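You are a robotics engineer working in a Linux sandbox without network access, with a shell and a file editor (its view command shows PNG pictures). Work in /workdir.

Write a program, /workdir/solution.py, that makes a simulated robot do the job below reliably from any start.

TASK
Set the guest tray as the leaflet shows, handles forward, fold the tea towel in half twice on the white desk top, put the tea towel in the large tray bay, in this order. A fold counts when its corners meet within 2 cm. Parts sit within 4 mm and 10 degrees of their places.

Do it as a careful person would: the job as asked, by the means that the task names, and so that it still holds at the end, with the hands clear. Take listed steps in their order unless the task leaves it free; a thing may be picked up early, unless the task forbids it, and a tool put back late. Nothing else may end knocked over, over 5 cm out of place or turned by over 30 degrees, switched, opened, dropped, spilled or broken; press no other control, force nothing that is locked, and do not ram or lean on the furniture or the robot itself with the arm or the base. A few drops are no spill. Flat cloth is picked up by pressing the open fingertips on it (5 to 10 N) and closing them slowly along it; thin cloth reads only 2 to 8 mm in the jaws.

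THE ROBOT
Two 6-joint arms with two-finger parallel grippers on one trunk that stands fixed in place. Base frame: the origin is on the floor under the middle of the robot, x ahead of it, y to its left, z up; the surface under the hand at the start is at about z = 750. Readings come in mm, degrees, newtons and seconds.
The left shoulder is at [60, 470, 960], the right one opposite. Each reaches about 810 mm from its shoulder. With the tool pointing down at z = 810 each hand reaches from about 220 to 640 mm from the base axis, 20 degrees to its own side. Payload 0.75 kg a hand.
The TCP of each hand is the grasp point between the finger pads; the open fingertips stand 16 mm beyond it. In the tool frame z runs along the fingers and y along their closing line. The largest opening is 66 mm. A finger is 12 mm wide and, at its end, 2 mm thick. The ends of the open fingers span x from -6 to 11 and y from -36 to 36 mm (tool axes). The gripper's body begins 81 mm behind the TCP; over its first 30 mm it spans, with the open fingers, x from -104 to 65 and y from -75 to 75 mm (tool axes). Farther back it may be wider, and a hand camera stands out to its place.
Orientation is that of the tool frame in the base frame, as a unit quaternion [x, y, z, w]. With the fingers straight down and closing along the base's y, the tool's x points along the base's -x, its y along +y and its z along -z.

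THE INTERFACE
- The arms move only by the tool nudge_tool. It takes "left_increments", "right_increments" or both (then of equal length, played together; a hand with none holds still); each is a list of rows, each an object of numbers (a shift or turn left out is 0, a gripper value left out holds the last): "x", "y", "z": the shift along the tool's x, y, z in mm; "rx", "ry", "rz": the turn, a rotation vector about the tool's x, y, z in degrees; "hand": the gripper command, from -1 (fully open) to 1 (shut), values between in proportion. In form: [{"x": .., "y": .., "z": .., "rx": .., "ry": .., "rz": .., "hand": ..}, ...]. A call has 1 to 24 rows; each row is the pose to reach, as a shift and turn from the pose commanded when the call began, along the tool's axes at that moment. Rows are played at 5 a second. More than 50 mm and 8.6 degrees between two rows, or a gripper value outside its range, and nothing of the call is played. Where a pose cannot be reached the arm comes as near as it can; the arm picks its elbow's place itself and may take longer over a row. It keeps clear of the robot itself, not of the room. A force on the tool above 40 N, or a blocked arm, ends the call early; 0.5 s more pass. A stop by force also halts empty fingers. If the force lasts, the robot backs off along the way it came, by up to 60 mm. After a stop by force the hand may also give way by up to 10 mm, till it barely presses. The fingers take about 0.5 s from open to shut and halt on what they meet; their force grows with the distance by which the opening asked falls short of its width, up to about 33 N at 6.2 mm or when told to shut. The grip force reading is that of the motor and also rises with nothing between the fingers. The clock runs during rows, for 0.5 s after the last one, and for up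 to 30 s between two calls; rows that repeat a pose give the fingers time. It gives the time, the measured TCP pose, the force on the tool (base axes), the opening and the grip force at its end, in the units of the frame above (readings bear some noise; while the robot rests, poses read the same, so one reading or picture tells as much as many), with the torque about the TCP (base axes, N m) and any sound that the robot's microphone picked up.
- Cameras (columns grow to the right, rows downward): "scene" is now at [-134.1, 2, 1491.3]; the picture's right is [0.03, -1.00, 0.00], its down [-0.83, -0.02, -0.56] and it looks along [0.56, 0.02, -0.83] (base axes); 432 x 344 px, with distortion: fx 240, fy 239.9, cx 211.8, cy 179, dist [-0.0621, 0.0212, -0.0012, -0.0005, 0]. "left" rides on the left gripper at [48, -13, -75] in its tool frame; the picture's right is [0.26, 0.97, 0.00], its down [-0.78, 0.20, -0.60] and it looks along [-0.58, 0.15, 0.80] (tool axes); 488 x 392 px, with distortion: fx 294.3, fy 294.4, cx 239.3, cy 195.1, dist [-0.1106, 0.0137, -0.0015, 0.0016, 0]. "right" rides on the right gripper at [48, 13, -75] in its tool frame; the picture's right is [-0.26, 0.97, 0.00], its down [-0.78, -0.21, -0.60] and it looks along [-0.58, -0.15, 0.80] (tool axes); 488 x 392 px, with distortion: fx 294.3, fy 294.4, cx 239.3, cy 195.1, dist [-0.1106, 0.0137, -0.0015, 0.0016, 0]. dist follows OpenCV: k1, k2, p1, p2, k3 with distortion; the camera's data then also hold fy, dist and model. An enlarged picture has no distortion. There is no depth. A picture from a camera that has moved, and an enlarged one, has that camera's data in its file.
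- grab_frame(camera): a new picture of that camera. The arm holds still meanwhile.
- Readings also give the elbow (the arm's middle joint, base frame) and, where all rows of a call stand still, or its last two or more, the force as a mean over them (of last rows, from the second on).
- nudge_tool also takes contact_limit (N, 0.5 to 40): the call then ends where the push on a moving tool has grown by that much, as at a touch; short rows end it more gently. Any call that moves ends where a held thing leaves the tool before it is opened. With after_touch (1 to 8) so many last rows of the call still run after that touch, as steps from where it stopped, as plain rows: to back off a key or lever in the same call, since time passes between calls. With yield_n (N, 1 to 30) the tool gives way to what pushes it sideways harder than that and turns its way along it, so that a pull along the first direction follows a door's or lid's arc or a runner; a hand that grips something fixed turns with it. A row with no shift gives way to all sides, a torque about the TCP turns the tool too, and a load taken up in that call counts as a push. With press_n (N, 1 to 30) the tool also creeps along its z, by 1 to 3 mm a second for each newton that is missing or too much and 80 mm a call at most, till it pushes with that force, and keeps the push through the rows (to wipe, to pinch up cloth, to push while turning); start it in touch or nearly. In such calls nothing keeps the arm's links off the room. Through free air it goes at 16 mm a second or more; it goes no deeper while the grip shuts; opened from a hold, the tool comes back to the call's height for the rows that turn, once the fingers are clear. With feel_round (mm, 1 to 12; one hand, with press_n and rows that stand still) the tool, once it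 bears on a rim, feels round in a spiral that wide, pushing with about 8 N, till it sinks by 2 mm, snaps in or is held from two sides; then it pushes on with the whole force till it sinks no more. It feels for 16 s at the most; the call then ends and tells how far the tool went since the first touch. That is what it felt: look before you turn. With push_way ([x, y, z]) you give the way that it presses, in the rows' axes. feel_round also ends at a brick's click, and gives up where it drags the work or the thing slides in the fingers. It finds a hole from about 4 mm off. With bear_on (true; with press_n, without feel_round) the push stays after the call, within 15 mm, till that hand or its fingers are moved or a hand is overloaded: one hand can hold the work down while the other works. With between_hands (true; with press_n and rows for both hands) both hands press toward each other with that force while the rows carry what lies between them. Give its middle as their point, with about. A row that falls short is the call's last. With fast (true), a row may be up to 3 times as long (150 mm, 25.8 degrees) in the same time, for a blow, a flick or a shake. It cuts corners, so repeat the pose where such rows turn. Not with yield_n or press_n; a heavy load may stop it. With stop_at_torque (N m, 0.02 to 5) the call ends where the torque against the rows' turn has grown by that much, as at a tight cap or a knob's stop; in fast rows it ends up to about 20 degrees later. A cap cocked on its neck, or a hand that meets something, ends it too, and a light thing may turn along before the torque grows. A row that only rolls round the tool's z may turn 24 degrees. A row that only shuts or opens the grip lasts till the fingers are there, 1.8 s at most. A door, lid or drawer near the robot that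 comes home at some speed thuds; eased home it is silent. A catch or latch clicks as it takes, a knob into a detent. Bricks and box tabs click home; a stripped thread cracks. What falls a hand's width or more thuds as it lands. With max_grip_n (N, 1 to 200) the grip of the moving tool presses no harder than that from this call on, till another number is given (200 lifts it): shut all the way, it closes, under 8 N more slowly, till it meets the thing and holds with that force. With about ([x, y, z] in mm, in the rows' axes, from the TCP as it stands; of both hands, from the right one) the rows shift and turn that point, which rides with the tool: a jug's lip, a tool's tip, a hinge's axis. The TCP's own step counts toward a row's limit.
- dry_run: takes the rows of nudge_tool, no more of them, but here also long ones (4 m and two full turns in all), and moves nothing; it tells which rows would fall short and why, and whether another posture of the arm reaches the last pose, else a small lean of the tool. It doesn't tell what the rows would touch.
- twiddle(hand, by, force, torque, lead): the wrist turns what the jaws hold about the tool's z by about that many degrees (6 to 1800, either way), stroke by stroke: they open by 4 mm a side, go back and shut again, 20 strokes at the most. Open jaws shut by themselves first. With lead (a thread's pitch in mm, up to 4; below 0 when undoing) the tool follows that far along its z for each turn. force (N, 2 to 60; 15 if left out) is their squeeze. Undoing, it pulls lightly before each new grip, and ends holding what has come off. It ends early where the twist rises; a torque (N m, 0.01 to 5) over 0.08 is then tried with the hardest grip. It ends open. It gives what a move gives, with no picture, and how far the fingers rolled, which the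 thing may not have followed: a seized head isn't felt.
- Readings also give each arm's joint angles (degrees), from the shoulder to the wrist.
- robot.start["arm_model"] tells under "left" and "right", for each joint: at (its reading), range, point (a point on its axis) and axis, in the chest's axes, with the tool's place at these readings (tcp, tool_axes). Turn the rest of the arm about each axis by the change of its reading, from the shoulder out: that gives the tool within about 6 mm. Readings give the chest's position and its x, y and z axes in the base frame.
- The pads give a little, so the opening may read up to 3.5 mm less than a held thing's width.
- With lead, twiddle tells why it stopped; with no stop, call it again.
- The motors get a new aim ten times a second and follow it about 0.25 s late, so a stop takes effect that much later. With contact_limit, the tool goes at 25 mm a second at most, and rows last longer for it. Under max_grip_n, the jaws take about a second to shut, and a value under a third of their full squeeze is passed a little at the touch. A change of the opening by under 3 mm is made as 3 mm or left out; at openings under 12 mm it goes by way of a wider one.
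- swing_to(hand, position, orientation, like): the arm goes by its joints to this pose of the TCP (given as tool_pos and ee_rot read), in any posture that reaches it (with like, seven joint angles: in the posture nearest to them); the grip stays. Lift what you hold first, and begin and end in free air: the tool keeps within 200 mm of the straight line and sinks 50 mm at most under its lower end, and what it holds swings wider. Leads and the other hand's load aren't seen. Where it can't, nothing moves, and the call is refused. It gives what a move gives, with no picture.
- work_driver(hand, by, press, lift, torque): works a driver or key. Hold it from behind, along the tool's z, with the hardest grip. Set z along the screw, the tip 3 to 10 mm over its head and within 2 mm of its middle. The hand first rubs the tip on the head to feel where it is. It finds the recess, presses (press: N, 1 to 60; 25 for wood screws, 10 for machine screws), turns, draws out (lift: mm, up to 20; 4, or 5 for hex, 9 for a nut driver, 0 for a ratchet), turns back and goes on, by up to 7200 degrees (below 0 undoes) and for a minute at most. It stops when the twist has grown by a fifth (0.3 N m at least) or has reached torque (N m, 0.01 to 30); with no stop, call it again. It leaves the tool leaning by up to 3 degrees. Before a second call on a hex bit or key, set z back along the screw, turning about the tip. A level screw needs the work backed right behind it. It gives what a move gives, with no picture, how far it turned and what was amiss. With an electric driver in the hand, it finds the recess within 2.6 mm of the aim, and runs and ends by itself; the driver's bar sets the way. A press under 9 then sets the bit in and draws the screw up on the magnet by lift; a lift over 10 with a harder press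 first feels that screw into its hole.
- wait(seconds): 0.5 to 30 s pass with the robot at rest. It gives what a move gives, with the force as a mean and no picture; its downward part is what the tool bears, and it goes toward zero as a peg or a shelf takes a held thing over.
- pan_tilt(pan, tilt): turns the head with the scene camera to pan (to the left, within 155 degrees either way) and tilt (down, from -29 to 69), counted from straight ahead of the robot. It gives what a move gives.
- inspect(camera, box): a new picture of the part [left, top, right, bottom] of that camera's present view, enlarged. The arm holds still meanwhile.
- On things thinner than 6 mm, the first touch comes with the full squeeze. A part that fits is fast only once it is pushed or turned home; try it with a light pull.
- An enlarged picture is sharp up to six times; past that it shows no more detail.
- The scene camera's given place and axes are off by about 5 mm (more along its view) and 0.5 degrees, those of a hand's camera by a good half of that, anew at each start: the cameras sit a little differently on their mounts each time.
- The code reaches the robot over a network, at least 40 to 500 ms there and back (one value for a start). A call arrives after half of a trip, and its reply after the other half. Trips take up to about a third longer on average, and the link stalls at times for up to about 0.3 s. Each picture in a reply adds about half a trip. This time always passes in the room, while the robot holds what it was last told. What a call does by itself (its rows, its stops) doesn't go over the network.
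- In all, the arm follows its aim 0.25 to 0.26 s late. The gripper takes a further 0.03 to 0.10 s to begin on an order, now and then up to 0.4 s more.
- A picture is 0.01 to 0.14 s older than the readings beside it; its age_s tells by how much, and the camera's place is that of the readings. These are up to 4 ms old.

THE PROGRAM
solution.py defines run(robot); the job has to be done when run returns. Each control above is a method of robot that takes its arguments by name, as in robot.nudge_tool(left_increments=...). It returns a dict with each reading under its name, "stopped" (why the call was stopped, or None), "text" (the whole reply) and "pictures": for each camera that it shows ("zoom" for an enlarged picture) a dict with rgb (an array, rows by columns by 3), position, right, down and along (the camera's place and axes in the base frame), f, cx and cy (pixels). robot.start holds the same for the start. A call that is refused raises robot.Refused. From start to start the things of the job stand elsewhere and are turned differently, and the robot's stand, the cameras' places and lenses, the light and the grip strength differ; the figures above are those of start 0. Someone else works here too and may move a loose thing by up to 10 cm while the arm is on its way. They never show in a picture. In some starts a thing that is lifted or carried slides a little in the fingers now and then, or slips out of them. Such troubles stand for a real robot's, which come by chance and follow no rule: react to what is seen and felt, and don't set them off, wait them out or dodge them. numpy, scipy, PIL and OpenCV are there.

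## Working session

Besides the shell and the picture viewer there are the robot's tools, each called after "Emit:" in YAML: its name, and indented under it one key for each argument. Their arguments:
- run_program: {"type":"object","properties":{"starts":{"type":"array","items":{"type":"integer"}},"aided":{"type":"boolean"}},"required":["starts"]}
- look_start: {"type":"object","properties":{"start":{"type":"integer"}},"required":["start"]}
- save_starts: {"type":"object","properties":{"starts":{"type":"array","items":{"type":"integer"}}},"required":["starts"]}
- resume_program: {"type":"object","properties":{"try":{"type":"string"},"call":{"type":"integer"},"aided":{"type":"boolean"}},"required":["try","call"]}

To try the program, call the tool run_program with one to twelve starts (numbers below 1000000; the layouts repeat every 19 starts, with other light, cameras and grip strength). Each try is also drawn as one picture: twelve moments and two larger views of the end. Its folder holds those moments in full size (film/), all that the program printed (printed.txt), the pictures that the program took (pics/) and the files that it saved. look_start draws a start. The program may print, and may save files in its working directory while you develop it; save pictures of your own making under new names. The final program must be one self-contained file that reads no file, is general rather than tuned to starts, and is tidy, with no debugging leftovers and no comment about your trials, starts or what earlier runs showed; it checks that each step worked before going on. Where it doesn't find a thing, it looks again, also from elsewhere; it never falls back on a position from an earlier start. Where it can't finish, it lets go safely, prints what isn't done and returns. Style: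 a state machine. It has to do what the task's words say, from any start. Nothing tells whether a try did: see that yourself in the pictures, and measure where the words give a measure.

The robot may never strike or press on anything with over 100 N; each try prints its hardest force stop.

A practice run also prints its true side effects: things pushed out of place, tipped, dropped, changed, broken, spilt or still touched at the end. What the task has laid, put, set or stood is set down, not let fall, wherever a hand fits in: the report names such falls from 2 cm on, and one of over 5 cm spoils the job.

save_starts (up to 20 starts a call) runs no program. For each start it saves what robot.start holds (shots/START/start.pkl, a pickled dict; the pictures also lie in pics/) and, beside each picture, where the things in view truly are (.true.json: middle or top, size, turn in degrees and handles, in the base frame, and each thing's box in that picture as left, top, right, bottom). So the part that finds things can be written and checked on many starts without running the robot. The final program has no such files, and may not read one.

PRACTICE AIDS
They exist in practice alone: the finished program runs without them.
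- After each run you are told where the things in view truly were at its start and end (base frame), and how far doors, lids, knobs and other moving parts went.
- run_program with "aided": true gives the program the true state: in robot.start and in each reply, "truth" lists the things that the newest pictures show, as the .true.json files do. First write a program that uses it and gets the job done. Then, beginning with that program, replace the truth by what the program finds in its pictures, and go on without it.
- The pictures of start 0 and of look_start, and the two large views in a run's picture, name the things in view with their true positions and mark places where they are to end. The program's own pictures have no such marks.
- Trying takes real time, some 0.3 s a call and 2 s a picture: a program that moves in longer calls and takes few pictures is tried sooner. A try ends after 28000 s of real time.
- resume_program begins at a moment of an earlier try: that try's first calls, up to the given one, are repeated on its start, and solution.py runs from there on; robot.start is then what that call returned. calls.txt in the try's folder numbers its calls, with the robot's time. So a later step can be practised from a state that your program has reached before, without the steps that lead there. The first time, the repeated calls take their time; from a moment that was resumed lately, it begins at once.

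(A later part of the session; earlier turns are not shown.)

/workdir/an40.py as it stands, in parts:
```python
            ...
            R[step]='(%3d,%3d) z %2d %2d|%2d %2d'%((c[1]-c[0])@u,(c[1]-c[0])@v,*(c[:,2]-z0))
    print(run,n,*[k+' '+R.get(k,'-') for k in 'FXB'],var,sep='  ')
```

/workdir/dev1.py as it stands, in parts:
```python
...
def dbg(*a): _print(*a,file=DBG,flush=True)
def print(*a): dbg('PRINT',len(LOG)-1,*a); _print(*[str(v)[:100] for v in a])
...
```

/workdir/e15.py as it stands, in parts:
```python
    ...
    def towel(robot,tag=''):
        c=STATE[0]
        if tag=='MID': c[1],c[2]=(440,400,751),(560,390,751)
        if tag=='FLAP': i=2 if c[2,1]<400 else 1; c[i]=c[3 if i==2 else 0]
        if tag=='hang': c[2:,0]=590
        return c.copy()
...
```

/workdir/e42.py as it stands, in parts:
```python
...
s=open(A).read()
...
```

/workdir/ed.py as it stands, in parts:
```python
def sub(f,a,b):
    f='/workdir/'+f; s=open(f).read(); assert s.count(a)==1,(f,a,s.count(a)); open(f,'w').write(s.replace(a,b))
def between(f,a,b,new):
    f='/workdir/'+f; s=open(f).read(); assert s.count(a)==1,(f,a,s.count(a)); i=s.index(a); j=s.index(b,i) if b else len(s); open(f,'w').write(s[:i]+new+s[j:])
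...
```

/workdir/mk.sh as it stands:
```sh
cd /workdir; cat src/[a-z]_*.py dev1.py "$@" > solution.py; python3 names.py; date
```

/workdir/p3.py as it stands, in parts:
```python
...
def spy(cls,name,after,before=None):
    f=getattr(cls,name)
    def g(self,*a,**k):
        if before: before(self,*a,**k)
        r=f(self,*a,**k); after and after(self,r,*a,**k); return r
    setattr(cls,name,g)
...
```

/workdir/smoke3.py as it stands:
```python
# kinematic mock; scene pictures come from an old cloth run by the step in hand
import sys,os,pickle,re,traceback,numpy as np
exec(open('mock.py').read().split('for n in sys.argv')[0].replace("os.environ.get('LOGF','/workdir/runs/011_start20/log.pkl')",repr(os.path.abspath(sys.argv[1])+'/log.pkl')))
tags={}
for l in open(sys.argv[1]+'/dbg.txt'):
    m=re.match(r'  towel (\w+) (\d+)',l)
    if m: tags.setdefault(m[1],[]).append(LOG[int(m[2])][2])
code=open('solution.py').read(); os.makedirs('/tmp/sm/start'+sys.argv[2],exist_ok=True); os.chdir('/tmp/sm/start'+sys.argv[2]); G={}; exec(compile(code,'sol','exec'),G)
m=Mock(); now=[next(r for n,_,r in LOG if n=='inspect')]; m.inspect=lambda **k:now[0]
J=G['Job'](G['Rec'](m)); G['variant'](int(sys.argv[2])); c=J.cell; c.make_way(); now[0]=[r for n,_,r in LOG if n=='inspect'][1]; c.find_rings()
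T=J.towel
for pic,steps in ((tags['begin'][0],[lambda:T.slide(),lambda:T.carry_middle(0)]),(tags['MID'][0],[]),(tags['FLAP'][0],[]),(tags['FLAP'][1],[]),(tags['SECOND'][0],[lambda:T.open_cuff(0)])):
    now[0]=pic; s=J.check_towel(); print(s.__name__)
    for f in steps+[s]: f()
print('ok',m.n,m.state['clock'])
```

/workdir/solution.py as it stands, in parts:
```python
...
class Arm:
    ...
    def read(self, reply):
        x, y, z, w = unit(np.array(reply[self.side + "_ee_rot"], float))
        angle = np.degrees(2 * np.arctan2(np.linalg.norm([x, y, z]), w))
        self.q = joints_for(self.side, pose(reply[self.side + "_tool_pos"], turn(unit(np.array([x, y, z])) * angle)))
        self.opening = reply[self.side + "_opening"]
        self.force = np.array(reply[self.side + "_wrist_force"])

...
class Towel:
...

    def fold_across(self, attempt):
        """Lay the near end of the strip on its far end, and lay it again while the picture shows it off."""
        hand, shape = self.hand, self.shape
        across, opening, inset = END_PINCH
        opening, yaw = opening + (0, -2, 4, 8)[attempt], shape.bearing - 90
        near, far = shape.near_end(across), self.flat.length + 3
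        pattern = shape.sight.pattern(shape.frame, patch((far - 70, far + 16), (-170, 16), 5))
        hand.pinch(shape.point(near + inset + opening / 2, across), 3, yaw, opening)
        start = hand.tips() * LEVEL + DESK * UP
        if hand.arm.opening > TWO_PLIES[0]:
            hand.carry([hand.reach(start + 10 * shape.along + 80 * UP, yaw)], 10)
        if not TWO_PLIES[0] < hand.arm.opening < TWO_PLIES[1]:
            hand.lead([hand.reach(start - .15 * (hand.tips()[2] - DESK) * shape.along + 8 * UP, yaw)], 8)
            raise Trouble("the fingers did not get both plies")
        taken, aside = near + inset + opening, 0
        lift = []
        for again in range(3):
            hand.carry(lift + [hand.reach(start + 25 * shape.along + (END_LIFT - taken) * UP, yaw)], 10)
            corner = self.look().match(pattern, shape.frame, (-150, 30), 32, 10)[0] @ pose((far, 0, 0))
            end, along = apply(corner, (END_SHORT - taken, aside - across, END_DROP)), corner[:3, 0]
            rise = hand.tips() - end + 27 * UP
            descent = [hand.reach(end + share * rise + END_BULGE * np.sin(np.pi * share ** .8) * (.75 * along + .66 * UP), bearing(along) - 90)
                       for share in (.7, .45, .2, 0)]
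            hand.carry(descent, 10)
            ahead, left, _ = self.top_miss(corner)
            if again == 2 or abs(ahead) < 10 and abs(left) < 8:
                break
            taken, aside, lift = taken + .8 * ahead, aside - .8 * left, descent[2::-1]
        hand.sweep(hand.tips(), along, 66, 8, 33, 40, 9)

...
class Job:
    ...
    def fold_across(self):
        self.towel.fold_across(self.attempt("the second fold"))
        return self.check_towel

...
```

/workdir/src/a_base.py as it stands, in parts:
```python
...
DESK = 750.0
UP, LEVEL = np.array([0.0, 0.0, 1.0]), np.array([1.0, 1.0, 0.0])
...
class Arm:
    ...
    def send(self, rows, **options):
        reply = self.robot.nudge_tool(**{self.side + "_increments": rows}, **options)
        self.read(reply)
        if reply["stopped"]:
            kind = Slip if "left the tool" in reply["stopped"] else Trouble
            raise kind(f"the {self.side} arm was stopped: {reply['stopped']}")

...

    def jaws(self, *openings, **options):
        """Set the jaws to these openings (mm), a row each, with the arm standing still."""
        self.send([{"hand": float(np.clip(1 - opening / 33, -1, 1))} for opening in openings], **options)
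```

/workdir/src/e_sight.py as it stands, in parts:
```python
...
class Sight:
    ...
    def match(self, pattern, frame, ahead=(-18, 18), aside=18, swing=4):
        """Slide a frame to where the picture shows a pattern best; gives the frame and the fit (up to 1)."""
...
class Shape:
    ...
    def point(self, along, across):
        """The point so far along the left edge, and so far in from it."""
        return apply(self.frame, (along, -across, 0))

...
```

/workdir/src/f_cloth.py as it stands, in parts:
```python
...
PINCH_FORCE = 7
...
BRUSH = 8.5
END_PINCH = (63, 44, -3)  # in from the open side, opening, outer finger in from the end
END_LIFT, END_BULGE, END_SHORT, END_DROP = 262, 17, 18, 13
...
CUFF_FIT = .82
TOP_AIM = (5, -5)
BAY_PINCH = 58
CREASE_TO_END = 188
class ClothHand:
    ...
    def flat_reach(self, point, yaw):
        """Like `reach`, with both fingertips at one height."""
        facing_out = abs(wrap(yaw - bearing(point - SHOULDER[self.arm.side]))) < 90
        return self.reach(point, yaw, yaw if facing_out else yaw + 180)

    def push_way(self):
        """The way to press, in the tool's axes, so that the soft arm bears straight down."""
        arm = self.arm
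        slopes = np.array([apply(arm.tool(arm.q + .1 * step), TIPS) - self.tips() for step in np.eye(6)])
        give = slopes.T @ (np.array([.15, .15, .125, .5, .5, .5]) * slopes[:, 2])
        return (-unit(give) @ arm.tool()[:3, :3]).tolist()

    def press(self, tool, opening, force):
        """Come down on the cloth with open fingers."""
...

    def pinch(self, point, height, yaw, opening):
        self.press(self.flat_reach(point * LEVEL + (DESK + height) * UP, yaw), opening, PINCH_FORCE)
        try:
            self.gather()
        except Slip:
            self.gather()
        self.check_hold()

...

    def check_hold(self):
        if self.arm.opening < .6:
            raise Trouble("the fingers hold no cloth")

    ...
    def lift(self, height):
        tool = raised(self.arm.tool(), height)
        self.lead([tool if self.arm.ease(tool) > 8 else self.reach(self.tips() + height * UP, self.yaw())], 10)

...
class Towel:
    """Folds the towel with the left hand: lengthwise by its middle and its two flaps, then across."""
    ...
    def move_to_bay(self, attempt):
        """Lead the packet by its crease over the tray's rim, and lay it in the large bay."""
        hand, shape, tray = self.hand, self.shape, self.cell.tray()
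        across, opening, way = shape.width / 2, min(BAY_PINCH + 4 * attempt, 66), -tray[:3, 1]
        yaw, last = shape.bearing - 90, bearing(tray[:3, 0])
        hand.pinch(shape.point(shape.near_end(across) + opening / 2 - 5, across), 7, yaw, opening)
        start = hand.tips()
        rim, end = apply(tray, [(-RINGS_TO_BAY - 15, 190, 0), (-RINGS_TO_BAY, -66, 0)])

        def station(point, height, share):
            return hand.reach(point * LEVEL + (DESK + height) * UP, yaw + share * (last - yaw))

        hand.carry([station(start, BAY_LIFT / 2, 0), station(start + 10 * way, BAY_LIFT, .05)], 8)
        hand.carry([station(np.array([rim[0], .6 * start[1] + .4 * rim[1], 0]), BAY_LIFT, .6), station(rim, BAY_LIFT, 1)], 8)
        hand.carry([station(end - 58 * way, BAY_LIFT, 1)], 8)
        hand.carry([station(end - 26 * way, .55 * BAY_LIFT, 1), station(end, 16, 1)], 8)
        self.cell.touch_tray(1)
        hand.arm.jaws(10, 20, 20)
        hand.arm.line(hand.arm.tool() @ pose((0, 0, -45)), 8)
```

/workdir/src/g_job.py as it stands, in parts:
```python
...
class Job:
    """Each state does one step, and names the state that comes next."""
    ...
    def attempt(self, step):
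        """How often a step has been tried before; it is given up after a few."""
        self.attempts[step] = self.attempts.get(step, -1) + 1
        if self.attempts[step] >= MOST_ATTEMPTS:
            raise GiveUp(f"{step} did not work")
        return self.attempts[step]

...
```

View /workdir/v/a.png

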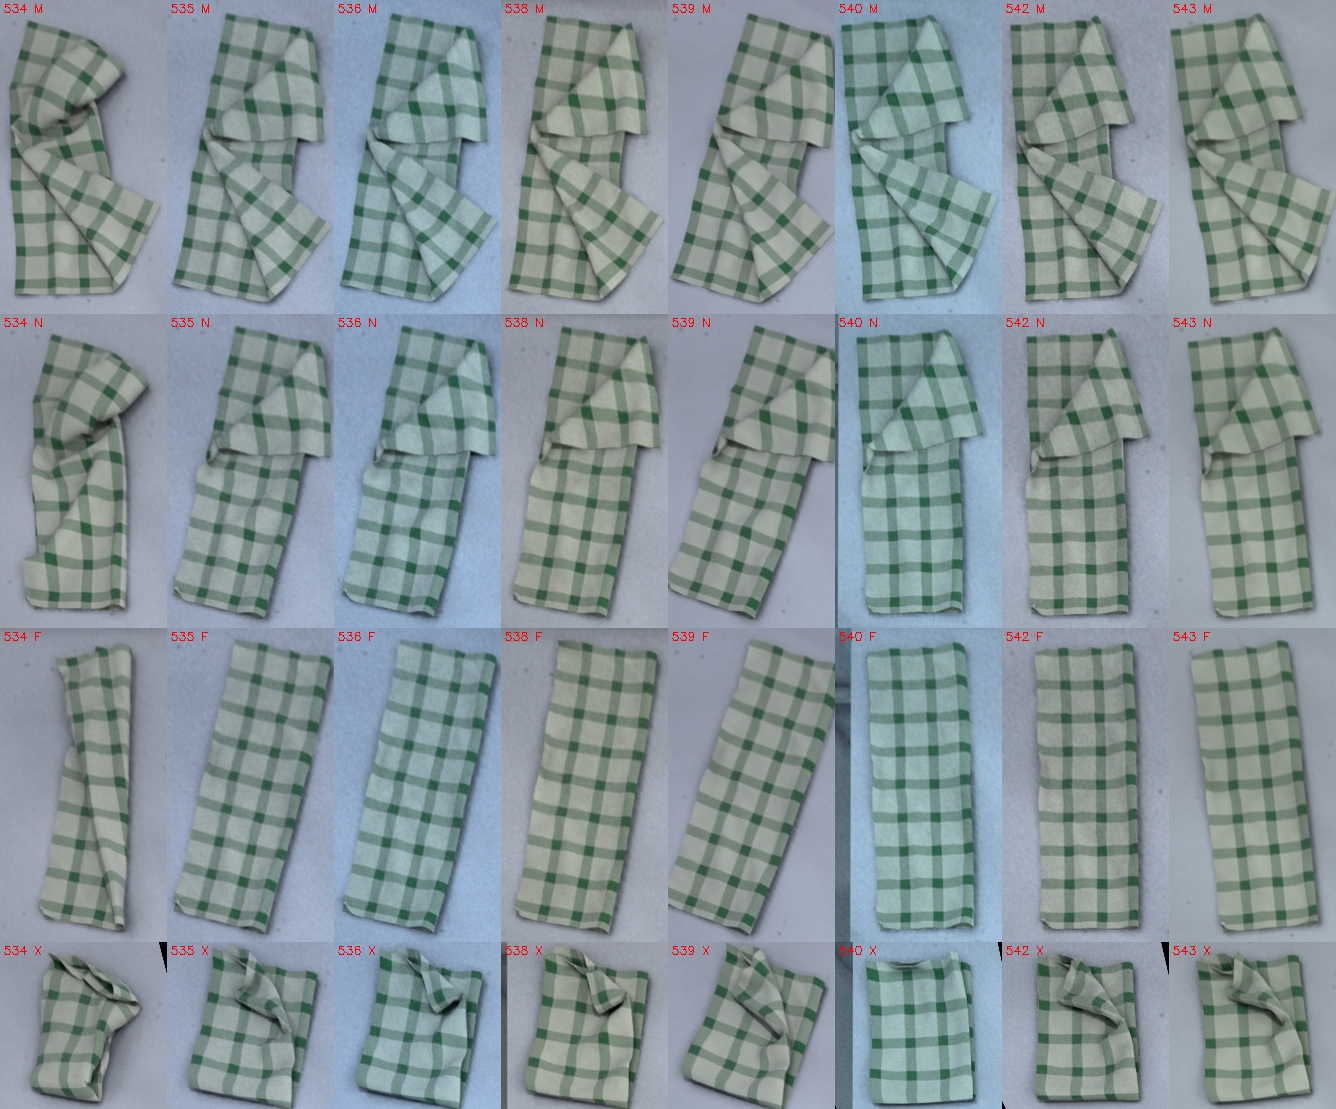

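```bash
cd /workdir; cat > an41.py <<'E'
import sys,re,glob,numpy as np,ast
for run in sys.argv[1:]:
  for d in sorted(glob.glob(f'runs/{run}_*'),key=lambda s:int(s.split('start')[1])):
    n=int(d.split('start')[1]); on=False; T=[]; H=[]; var=''
    for l in open(d+'/dbg.txt'):
        if l.startswith('VARIANT'): var=l[8:16].strip()
        if l.startswith('STEP'): on='carry_middle' in l
        m=re.match(r'  towel (\d+) (\[\[.*\]\])',l)
        if m and on: T.append(np.array(ast.literal_eval(m[2]),float))
        if l.startswith('    hold') and on: H.append(np.array(l[l.index('[')+1:l.index(']')].split(),float))
    if len(T)<3: continue
    u=T[0][3]-T[0][0]; u[2]=0; u/=np.linalg.norm(u); v=np.array([-u[1],u[0],0]); R=np.array([u,v,[0,0,1]]); o=T[0][3]*[1,1,0]+[0,0,750]
    f=lambda p:'(%4d %4d %3d)'%tuple(R@(p-o))
    print(n,n%19,var.ljust(8),'pinch',f(H[0]),'c2',f(T[0][2]),'| peak',f(H[1]),'c2',f(T[1][2]),'c3',f(T[1][3]),'| end',f(H[2]),'c2',f(T[-1][2]),'c3',f(T[-1][3]))
E
python3 an41.py 039 040 041
```

```text
495 1 10.5     pinch (-185 -280   0) c2 (  -5 -298   4) | peak (-194 -138 149) c2 (-161 -208   2) c3 (   2   -4   2) | end (-200  -12   6) c2 (-173 -181   3) c3 (   1   -2   2)
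498 4 8        pinch (-181 -281   0) c2 (   1 -297   4) | peak (-190 -141 149) c2 (-158 -207   1) c3 (   3   -4   2) | end (-197  -12   3) c2 (-167 -188   4) c3 (   3   -4   2)
499 5 10.5     pinch (-184 -284   0) c2 (   1 -297   4) | peak (-192 -143 147) c2 (-155 -200   1) c3 (   3   -4   2) | end (-193  -15   8) c2 (-153 -182   3) c3 (   3   -4   2)
500 6 8        pinch (-181 -281   0) c2 (   0 -298   4) | peak (-191 -137 151) c2 (-166 -197   1) c3 (   3   -5   2) | end (-193  -14   5) c2 (-171 -184   3) c3 (   3   -5   2)
501 7 8        pinch (-186 -283   0) c2 (   1 -297   4) | peak (-195 -147 149) c2 (-155 -207   1) c3 (   2   -4   2) | end (-200  -17   5) c2 (-159 -187   4) c3 (   2   -4   2)
503 9 10.5     pinch (-182 -277   1) c2 (   2 -298   4) | peak (-191 -137 148) c2 (-153 -198   1) c3 (   2   -3   2) | end (-193   -7   8) c2 (-155 -179   3) c3 (   2   -2   2)
506 12 8        pinch (-186 -280   1) c2 (   1 -297   4) | peak (-192 -142 147) c2 (-154 -209   1) c3 (   3   -3   2) | end (-197  -15   8) c2 (-165 -185   4) c3 (   3   -3   2)
507 13 10.5     pinch (-178 -279   0) c2 (   0 -297   4) | peak (-189 -138 150) c2 (-160 -195   1) c3 (   2   -4   2) | end (-189  -14   5) c2 (-160 -183   3) c3 (   2   -3   2)
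508 14 10.5     pinch (-191 -284   0) c2 (   1 -298   4) | peak (-199 -144 151) c2 (-164 -189   1) c3 (   3   -5   2) | end (-203  -16   6) c2 (-163 -176   3) c3 (   2   -4   2)
509 15 8        pinch (-184 -272   1) c2 (   0 -298   4) | peak (-192 -134 145) c2 (-152 -213   1) c3 (   3   -4   2) | end (-195   -6   7) c2 (-161 -188   4) c3 (   3   -4   2)
511 17 10.5     pinch (-189 -279   0) c2 (   2 -298   4) | peak (-200 -139 150) c2 (-156 -202   1) c3 (   4   -4   2) | end (-203  -11   7) c2 (-162 -184   4) c3 (   4   -4   2)
512 18 8        pinch (-184 -272   0) c2 (   1 -298   4) | peak (-195 -133 151) c2 (-159 -197   1) c3 (   2   -4   2) | end (-199   -5   6) c2 (-160 -181   3) c3 (   2   -4   2)
514 1 11 -1 63 pinch (-180 -283   1) c2 (   2 -298   4) | peak (-185 -141 148) c2 (-151 -198   1) c3 (   4   -4   2) | end (-192  -13   8) c2 (-152 -179   4) c3 (   4   -4   2)
515 2 14 -2 70 pinch (-192 -278   0) c2 (   1 -298   4) | peak (-199 -138 146) c2 (-154 -200   1) c3 (   3   -4   2) | end (-200  -13   8) c2 (-156 -183   3) c3 (   3   -4   2)
516 3 14 -6 70 pinch (-173 -283   0) c2 (   2 -297   4) | peak (-184 -142 148) c2 (-159 -199   1) c3 (   2   -4   2) | end (-185  -14   5) c2 (-161 -181   3) c3 (   2   -4   2)
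517 4 14 -6 63 pinch (-180 -277   0) c2 (   0 -298   4) | peak (-191 -137 146) c2 (-155 -203   1) c3 (   1   -4   2) | end (-192  -10   6) c2 (-160 -185   4) c3 (   2   -3   2)
519 6 14 -2 63 pinch (-178 -277   1) c2 (   1 -298   4) | peak (-184 -136 150) c2 (-157 -194   1) c3 (   2   -3   2) | end (-189   -8   5) c2 (-154 -177   2) c3 (   2   -2   2)
520 7 14 -2 63 pinch (-184 -281   0) c2 (   1 -298   4) | peak (-191 -145 149) c2 (-152 -206   1) c3 (   1   -2   2) | end (-192  -15   6) c2 (-157 -189   4) c3 (   2   -2   2)
521 8 14 -2 70 pinch (-184 -281   1) c2 (   1 -298   4) | peak (-188 -142 149) c2 (-150 -200   1) c3 (   2   -3   2) | end (-191  -14   5) c2 (-153 -180   3) c3 (   2   -3   2)
523 10 14 -6 63 pinch (-181 -280   0) c2 (   2 -297   4) | peak (-190 -139 147) c2 (-155 -200   1) c3 (   3   -3   2) | end (-189  -14   7) c2 (-157 -183   3) c3 (   3   -3   2)
524 11 11 -1 63 pinch (-183 -280   1) c2 (   2 -297   4) | peak (-188 -140 149) c2 (-151 -202   1) c3 (   3   -3   2) | end (-191  -12   5) c2 (-158 -181   3) c3 (   3   -2   2)
525 12 14 -6 70 pinch (-188 -283   1) c2 (   1 -297   4) | peak (-194 -143 147) c2 (-151 -202   1) c3 (   3   -3   2) | end (-199  -16   7) c2 (-154 -181   4) c3 (   3   -3   2)
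526 13 11 -1 70 pinch (-183 -285   0) c2 (   0 -297   4) | peak (-188 -142 149) c2 (-157 -206   1) c3 (   3   -3   2) | end (-193  -16   6) c2 (-164 -188   4) c3 (   3   -3   2)
528 15 11 -1 70 pinch (-185 -278   1) c2 (   1 -297   4) | peak (-189 -140 147) c2 (-146 -205   1) c3 (   2   -3   2) | end (-194  -11   7) c2 (-150 -184   4) c3 (   2   -2   2)
533 1 14 3 62  pinch (-184 -278   0) c2 (   0 -298   4) | peak (-186 -139 148) c2 (-154 -204   1) c3 (   3   -4   2) | end (-190  -10   6) c2 (-161 -183   4) c3 (   3   -3   2)
534 2 18 2 54  pinch (-184 -281   0) c2 (  -7 -298   4) | peak (-191 -140 146) c2 ( -88 -176  20) c3 (   0  -18   2) | end (-192  -12   7) c2 ( -99 -130   9) c3 (  -1  -19   2)
535 3 17 -2 54 pinch (-174 -280   0) c2 (   1 -298   4) | peak (-182 -141 147) c2 (-157 -196   1) c3 (   1   -3   2) | end (-182  -15   5) c2 (-156 -180   3) c3 (   1   -2   2)
536 4 17 -2 62 pinch (-176 -278   0) c2 (   0 -298   4) | peak (-183 -139 149) c2 (-159 -192   1) c3 (   2   -4   2) | end (-191  -11   6) c2 (-157 -178   3) c3 (   2   -3   2)
538 6 18 2 62  pinch (-171 -284   1) c2 (   1 -297   4) | peak (-176 -143 146) c2 (-153 -189   1) c3 (   2   -2   2) | end (-177  -16   6) c2 (-151 -174   2) c3 (   2   -1   2)
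539 7 18 2 54  pinch (-180 -275   0) c2 (   1 -297   4) | peak (-186 -135 148) c2 (-158 -187   1) c3 (   1   -2   2) | end (-189   -8   6) c2 (-157 -174   2) c3 (   2   -1   2)
540 8 18 2 62  pinch (-179 -287   0) c2 (   1 -298   4) | peak (-181 -150 148) c2 (-150 -197   1) c3 (   2   -3   2) | end (-179  -21   7) c2 (-151 -183   4) c3 (   1   -2   2)
542 10 17 -2 54 pinch (-180 -284   0) c2 (   1 -298   4) | peak (-186 -146 145) c2 (-150 -200   1) c3 (   2   -3   2) | end (-186  -18   6) c2 (-150 -180   3) c3 (   2   -3   2)
543 11 14 3 54  pinch (-179 -282   1) c2 (   1 -297   4) | peak (-183 -141 146) c2 (-148 -204   1) c3 (   2   -2   2) | end (-182  -13   6) c2 (-153 -180   3) c3 (   2   -2   2)
544 12 17 -2 62 pinch (-175 -281   1) c2 (   1 -297   4) | peak (-183 -141 147) c2 (-154 -188   1) c3 (   2   -2   2) | end (-184  -14   7) c2 (-148 -175   2) c3 (   2   -1   2)
545 13 14 3 62  pinch (-180 -285   0) c2 (   0 -298   4) | peak (-181 -142 149) c2 (-154 -198   1) c3 (   3   -4   2) | end (-181  -18   5) c2 (-153 -187   4) c3 (   2   -3   2)
547 15 14 3 54  pinch (-185 -284   1) c2 (   2 -298   4) | peak (-186 -145 146) c2 (-145 -205   1) c3 (   2   -3   2) | end (-184  -16   9) c2 (-149 -184   3) c3 (   2   -3   2)
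```

```bash
cd /workdir; grep -n -A12 "^STARTS" runs/034_start401/solution.py | cut -c1-260; python3 - <<'E'
s=open('/workdir/runs/034_start401/solution.py').read()
i=s.index('    def fold_across(self, attempt'); print(s[i:i+3000])
E
python3 cmp4.py 034 | cut -c1-220
```

```text
1718:STARTS=[399,400,401,402,405,406,407,408,411,413,414,417]
1719-def variant(n):
1720-    global BULGE,ANCHOR
1721-    k=STARTS.index(n); BULGE=(0,18,34)[k%3]; ANCHOR=(1,0,1,1)[k%4]
1722-    dbg('VARIANT',BULGE,'A',ANCHOR)
    def fold_across(self, attempt):
        """Lay the near end of the strip on its far end, and lay it again while the picture shows it off."""
        hand, shape = self.hand, self.shape
        across, opening, inset = END_PINCH
        opening, yaw = opening + 4 * attempt, shape.bearing - 90
        near, far = shape.near_end(across), self.flat.length + 3
        pattern = shape.sight.pattern(shape.frame, patch((far - 70, far + 16), (-170, 16), 5))
        hand.pinch(shape.point(near + inset + opening / 2, across), 3, yaw, opening)
        start = hand.tips() * LEVEL + DESK * UP
        if hand.arm.opening > TWO_PLIES[0]:
            hand.carry([hand.reach(start + 10 * shape.along + 80 * UP, yaw)], 10)
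        if not TWO_PLIES[0] < hand.arm.opening < TWO_PLIES[1]:
            hand.lead([hand.reach(start - .15 * (hand.tips()[2] - DESK) * shape.along + 8 * UP, yaw)], 8)
            raise Trouble("the fingers did not get both plies")
        hand.carry([hand.reach(start + 25 * shape.along + END_LIFT * UP, yaw)], 10)
        corner = self.look().match(pattern, shape.frame, (-150, 10), 32, 10)[0] @ pose((far, 0, 0))
        edge, along = shape.sight.far_edge(shape.frame @ pose((far, 0, 0))), corner[:3, 0]
        end, yaw = apply(corner, (END_SHORT - inset - opening, -across, END_DROP)), bearing(along) - 90
        rise = hand.tips() - end + 27 * UP
        for again in range(3):
            descent = [hand.reach(end + share * rise + BULGE * np.sin(np.pi * share ** .8) * (.75 * along + .66 * UP), yaw)
                       for share in (.7, .45, .2, 0)]
            if again:
                hand.carry(descent[2::-1], 10)
            hand.carry(descent, 10)
            sight = self.look()
            miss, drag = self.top_miss(sight, corner), (sight.far_edge(corner) - edge) * along
            self.spy(miss, drag, corner)
            if np.linalg.norm(miss - drag) < 5:
                break
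            end = hand.tips() * LEVEL + end[2] * UP - miss + drag
        hand.sweep(hand.tips(), along, 66, 8, 33, 40, 11)

    def top_miss(self, sight, corner):
        """How far the corner of the ply on top lies from where it should, by the pattern that the ply shows."""
        flat, goal = self.flat, corner @ pose((*TOP_AIM, 10), turn([0, 180, 0]))
        seen, fit = sight.match(flat.sight.pattern(flat.frame, TOP_BODY), goal, (-24, 28), 24, 8)
        return (seen - goal)[:3, 3] * (fit > .7)

    def has_cuff(self):
        """Whether some of the packet's far end fails to show the ply that should lie on top."""
        shape, flat = self.shape, self.flat
        frame = raised(shape.frame, 10) @ pose((shape.length - 10, 0, 0), turn([0, 180, 0]))
        frame, _ = shape.sight.match(flat.sight.pattern(flat.frame, TOP_BODY), frame, (-24, 24), 16, 6)
        ends = (flat.sight.pattern(flat.frame, patch((6, 56), lane, 3)) for lane in ((-66, -6), (-130, -75)))
        return min(shape.sight.match(end, frame, (-8, 8), 8, 4)[1] for end in ends) < CUFF_FIT

   
399/0 0 A 1 | sl 412x300/0.99 M/2.4 (142,-206)(-166,-189) N/2.2 (7,-5) F/1.8 (18,4)(2,-10) X/8.4 (4,-9)(-3,-5)(4,-2)=10/15 B/6.7 (-11,4)(-10,-1)(-2,3)=11/17
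400/1 18 A 0 | M/2.0 (143,-203)(-166,-192) N/1.7 (5,-6) F/2.0 (16,1)(0,-9) X/3.3 (6,-5)(4,-11)(-5,7)=20/21 B/4.3 (-1,4)(-3,2)(-12,16)=20/20
401/2 34 A 1 | M/2.2 (139,-201)(-166,-191) N/2.2 (6,-7) F/1.8 (13,-4)(4,-6) X/2.2 !did_not_get_both_plies (7,-5)(-3,5) X/6.8 !did_not_get_both_plies (1,-19)(-7,13) X/3.2 (47,26)(48,13)(-8,18)=57/57 B/5.4 (47,17)(59,6)(-1
402/3 0 A 1 | M/2.0 (141,-208)(-158,-193) N/1.6 (6,-15) F/1.8 (10,-12)(2,-5) X/3.2 (7,-8)(15,-18)(1,-3)=23/23 B/4.6 (9,-5)(14,-11)(-1,0)=18/19
405/6 18 A 1 | M/2.0 (140,-206)(-165,-191) N/2.0 (9,-12) F/2.0 (21,-2)(-1,-12) X/3.9 (7,-8)(-5,-8)(1,-6)=11/18 B/6.2 (-15,9)(-18,1)(-11,5)=18/22
406/7 34 A 0 | M/2.0 (138,-211)(-159,-188) N/1.8 (5,-15) F/1.8 (15,-7)(4,-8) X/3.9 (10,5)(1,-1)(4,-8)=14/15 B/5.5 (-3,12)(2,5)(0,-7)=19/20
407/8 0 A 1 | sl 411x298/1.00 M/2.2 (143,-201)(-163,-195) N/1.9 (8,-9) F/1.6 (15,-4)(4,-2) X/3.8 (2,4)(-5,1)(1,0)=7/13 B/8.0 (-9,10)(-8,3)(0,2)=13/17
408/9 18 A 1 | sl 411x299/1.00 M/2.3 (140,-202)(-163,-195) N/2.6 (10,-10) F/2.0 (17,-6)(4,-6) X/2.9 (13,-5)(4,-10)(5,-6)=13/15 B/7.8 (2,3)(-1,-8)(1,-3)=11/12
411/12 34 A 1 | M/2.2 (140,-200)(-163,-193) N/1.8 (6,-8) F/1.5 (12,-5)(4,-3) X/6.2 !did_not_get_both_plies (12,-7)(0,0) X/3.5 (52,7)(45,3)(-2,7)=53/53 B/5.1 (43,13)(45,15)(-4,10)=49/49
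413/14 0 A 0 | M/2.2 (138,-210)(-167,-193) N/2.2 (16,-7) F/1.6 (19,-6)(7,-8) X/3.0 (-1,-14)(-6,-22)(6,-5)=22/26 cuff (2,-11)(-6,-22)(6,-4)=22/22 cuff (3,-7)(-7,-19)(6,-4)=20/20 cuff (4,-8)(-7,-20)(6,-6)=21/21 B/5.4 (-10,
414/15 18 A 1 | M/2.1 (139,-206)(-167,-187) N/1.8 (3,-7) F/1.8 (7,-5)(-12,6) X/4.2 (-54,3)(-24,-1)(-10,12)=54/54 cuff (-55,1)(-33,-7)(-12,10)=55/55 cuff (7,11)(11,4)(-6,15)=20/20 B/8.3 (-17,23)(-7,13)(-21,21)=29/30
417/18 34 A 1 | M/2.5 (139,-208)(-169,-189) N/1.7 (8,-8) F/2.0 (14,-2)(2,-7) X/3.3 (22,-14)(9,-14)(3,-5)=26/26 cuff !_fell_short_of_its_aim (21,-16)(9,-13)(3,-5)=26/26 cuff (21,-16)(9,-13)(3,-5)=26/26 cuff (21,-16)(9,-13
```

```bash
cd /workdir; python3 - <<'E'
from ed import *
import ed
print([n for n in dir(ed) if not n.startswith('_')]); print(open('ed.py').read())
E
```

```text
['A', 'B', 'C', 'D', 'E', 'F', 'G', 'between', 'sub']
def sub(f,a,b):
    f='/workdir/'+f; s=open(f).read(); assert s.count(a)==1,(f,a,s.count(a)); open(f,'w').write(s.replace(a,b))
def between(f,a,b,new):
    f='/workdir/'+f; s=open(f).read(); assert s.count(a)==1,(f,a,s.count(a)); i=s.index(a); j=s.index(b,i) if b else len(s); open(f,'w').write(s[:i]+new+s[j:])
A,B,C,D,E,F,G='src/a_base.py src/b_vision.py src/c_cell.py src/d_parts.py src/e_sight.py src/f_cloth.py src/g_job.py'.split()
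```

```bash
cd /workdir; python3 - <<'E'
from ed import *
sub(A,'''    def jaws(self, *openings, **options):
        """Set the jaws to these openings (mm), a row each, with the arm standing still."""
        self.send([{"hand": float(np.clip(1 - opening / 33, -1, 1))} for opening in openings], **options)''',
'''    def jaws(self, *openings, drift=0.0, **options):
        """Set the jaws to these openings (mm), a row each; the tool drifts along its y by a share of the change."""
        self.send([{"hand": float(np.clip(1 - opening / 33, -1, 1)), "y": float(drift * (self.opening - opening))}
                   for opening in openings], **options)
        if drift:
            self.aimed = self.q''')
between(F,'    def pinch(self','    def check_hold','''    def pinch(self, point, height, yaw, opening, drift=0.0):
        self.press(self.flat_reach(point * LEVEL + (DESK + height) * UP, yaw), opening, PINCH_FORCE)
        try:
            self.gather(drift)
        except Slip:
            self.gather(drift)
        self.check_hold()

    def gather(self, drift):
        """Close the fingers slowly along the cloth; with a drift of a half, one of them stays where it is."""
        openings = np.linspace(self.arm.opening, 0, round(self.arm.opening / 4) + 1)
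        self.arm.jaws(*openings, 0, 0, drift=drift, press_n=PINCH_FORCE, push_way=self.push_way())

''')
sub(F,"across), 7, yaw, opening)","across), 7, yaw, opening, .46)")
sub(F,"BAY_PINCH = 58","BAY_PINCH = 53")
sub(F,"END_PINCH = (63,","END_PINCH = (64,")
sub(F,"TOP_AIM = (5, -5)","TOP_AIM = (6, -5)")
E
cat > p4.py <<'E'
STARTS=[551+k for k in (4,1,6,12,13,8,10,11,7,3,15,2)]
def variant(n):
    global END_BULGE,PAT
    k=STARTS.index(n); END_BULGE=(17,26,34)[k%3]; PAT=((0,9,3),(22,14,3))[k%2]
    dbg('VARIANT',END_BULGE,'P',PAT[0])
def pat(self):
    hand,shape=self.hand,self.shape; opening,inset,force=PAT
    hand.press(hand.flat_reach(shape.point(shape.length-inset,inset)*LEVEL+(DESK+5)*UP,shape.bearing-45),opening,force); hand.lift(35)
Towel.pat=pat
spy(Towel,'pat',None,lambda s:dbg('STEP pat'))
_bay=Job.move_to_bay
def bay(self):
    if 'pat' in self.attempts: return _bay(self)
    self.attempt('pat'); self.towel.pat(); return self.check_towel
Job.move_to_bay=bay
E
sed -i "s/for k in 'FXB'\]/for k in ('X','cuff','pat','B') if k in R]/" an40.py
sh mk.sh p3.py p4.py; OMP_NUM_THREADS=1 python3 smoke3.py runs/022_start207 555 2>&1 | tail -3;OMP_NUM_THREADS=1 python3 smoke3.py runs/022_start207 552 2>&1 | tail -3
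```

```text
UNDEFINED PAT in variant
UNDEFINED PAT in pat
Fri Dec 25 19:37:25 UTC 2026
fold_across
bay
ok 83 226.09999999999638
fold_across
bay
ok 83 226.09999999999638
```

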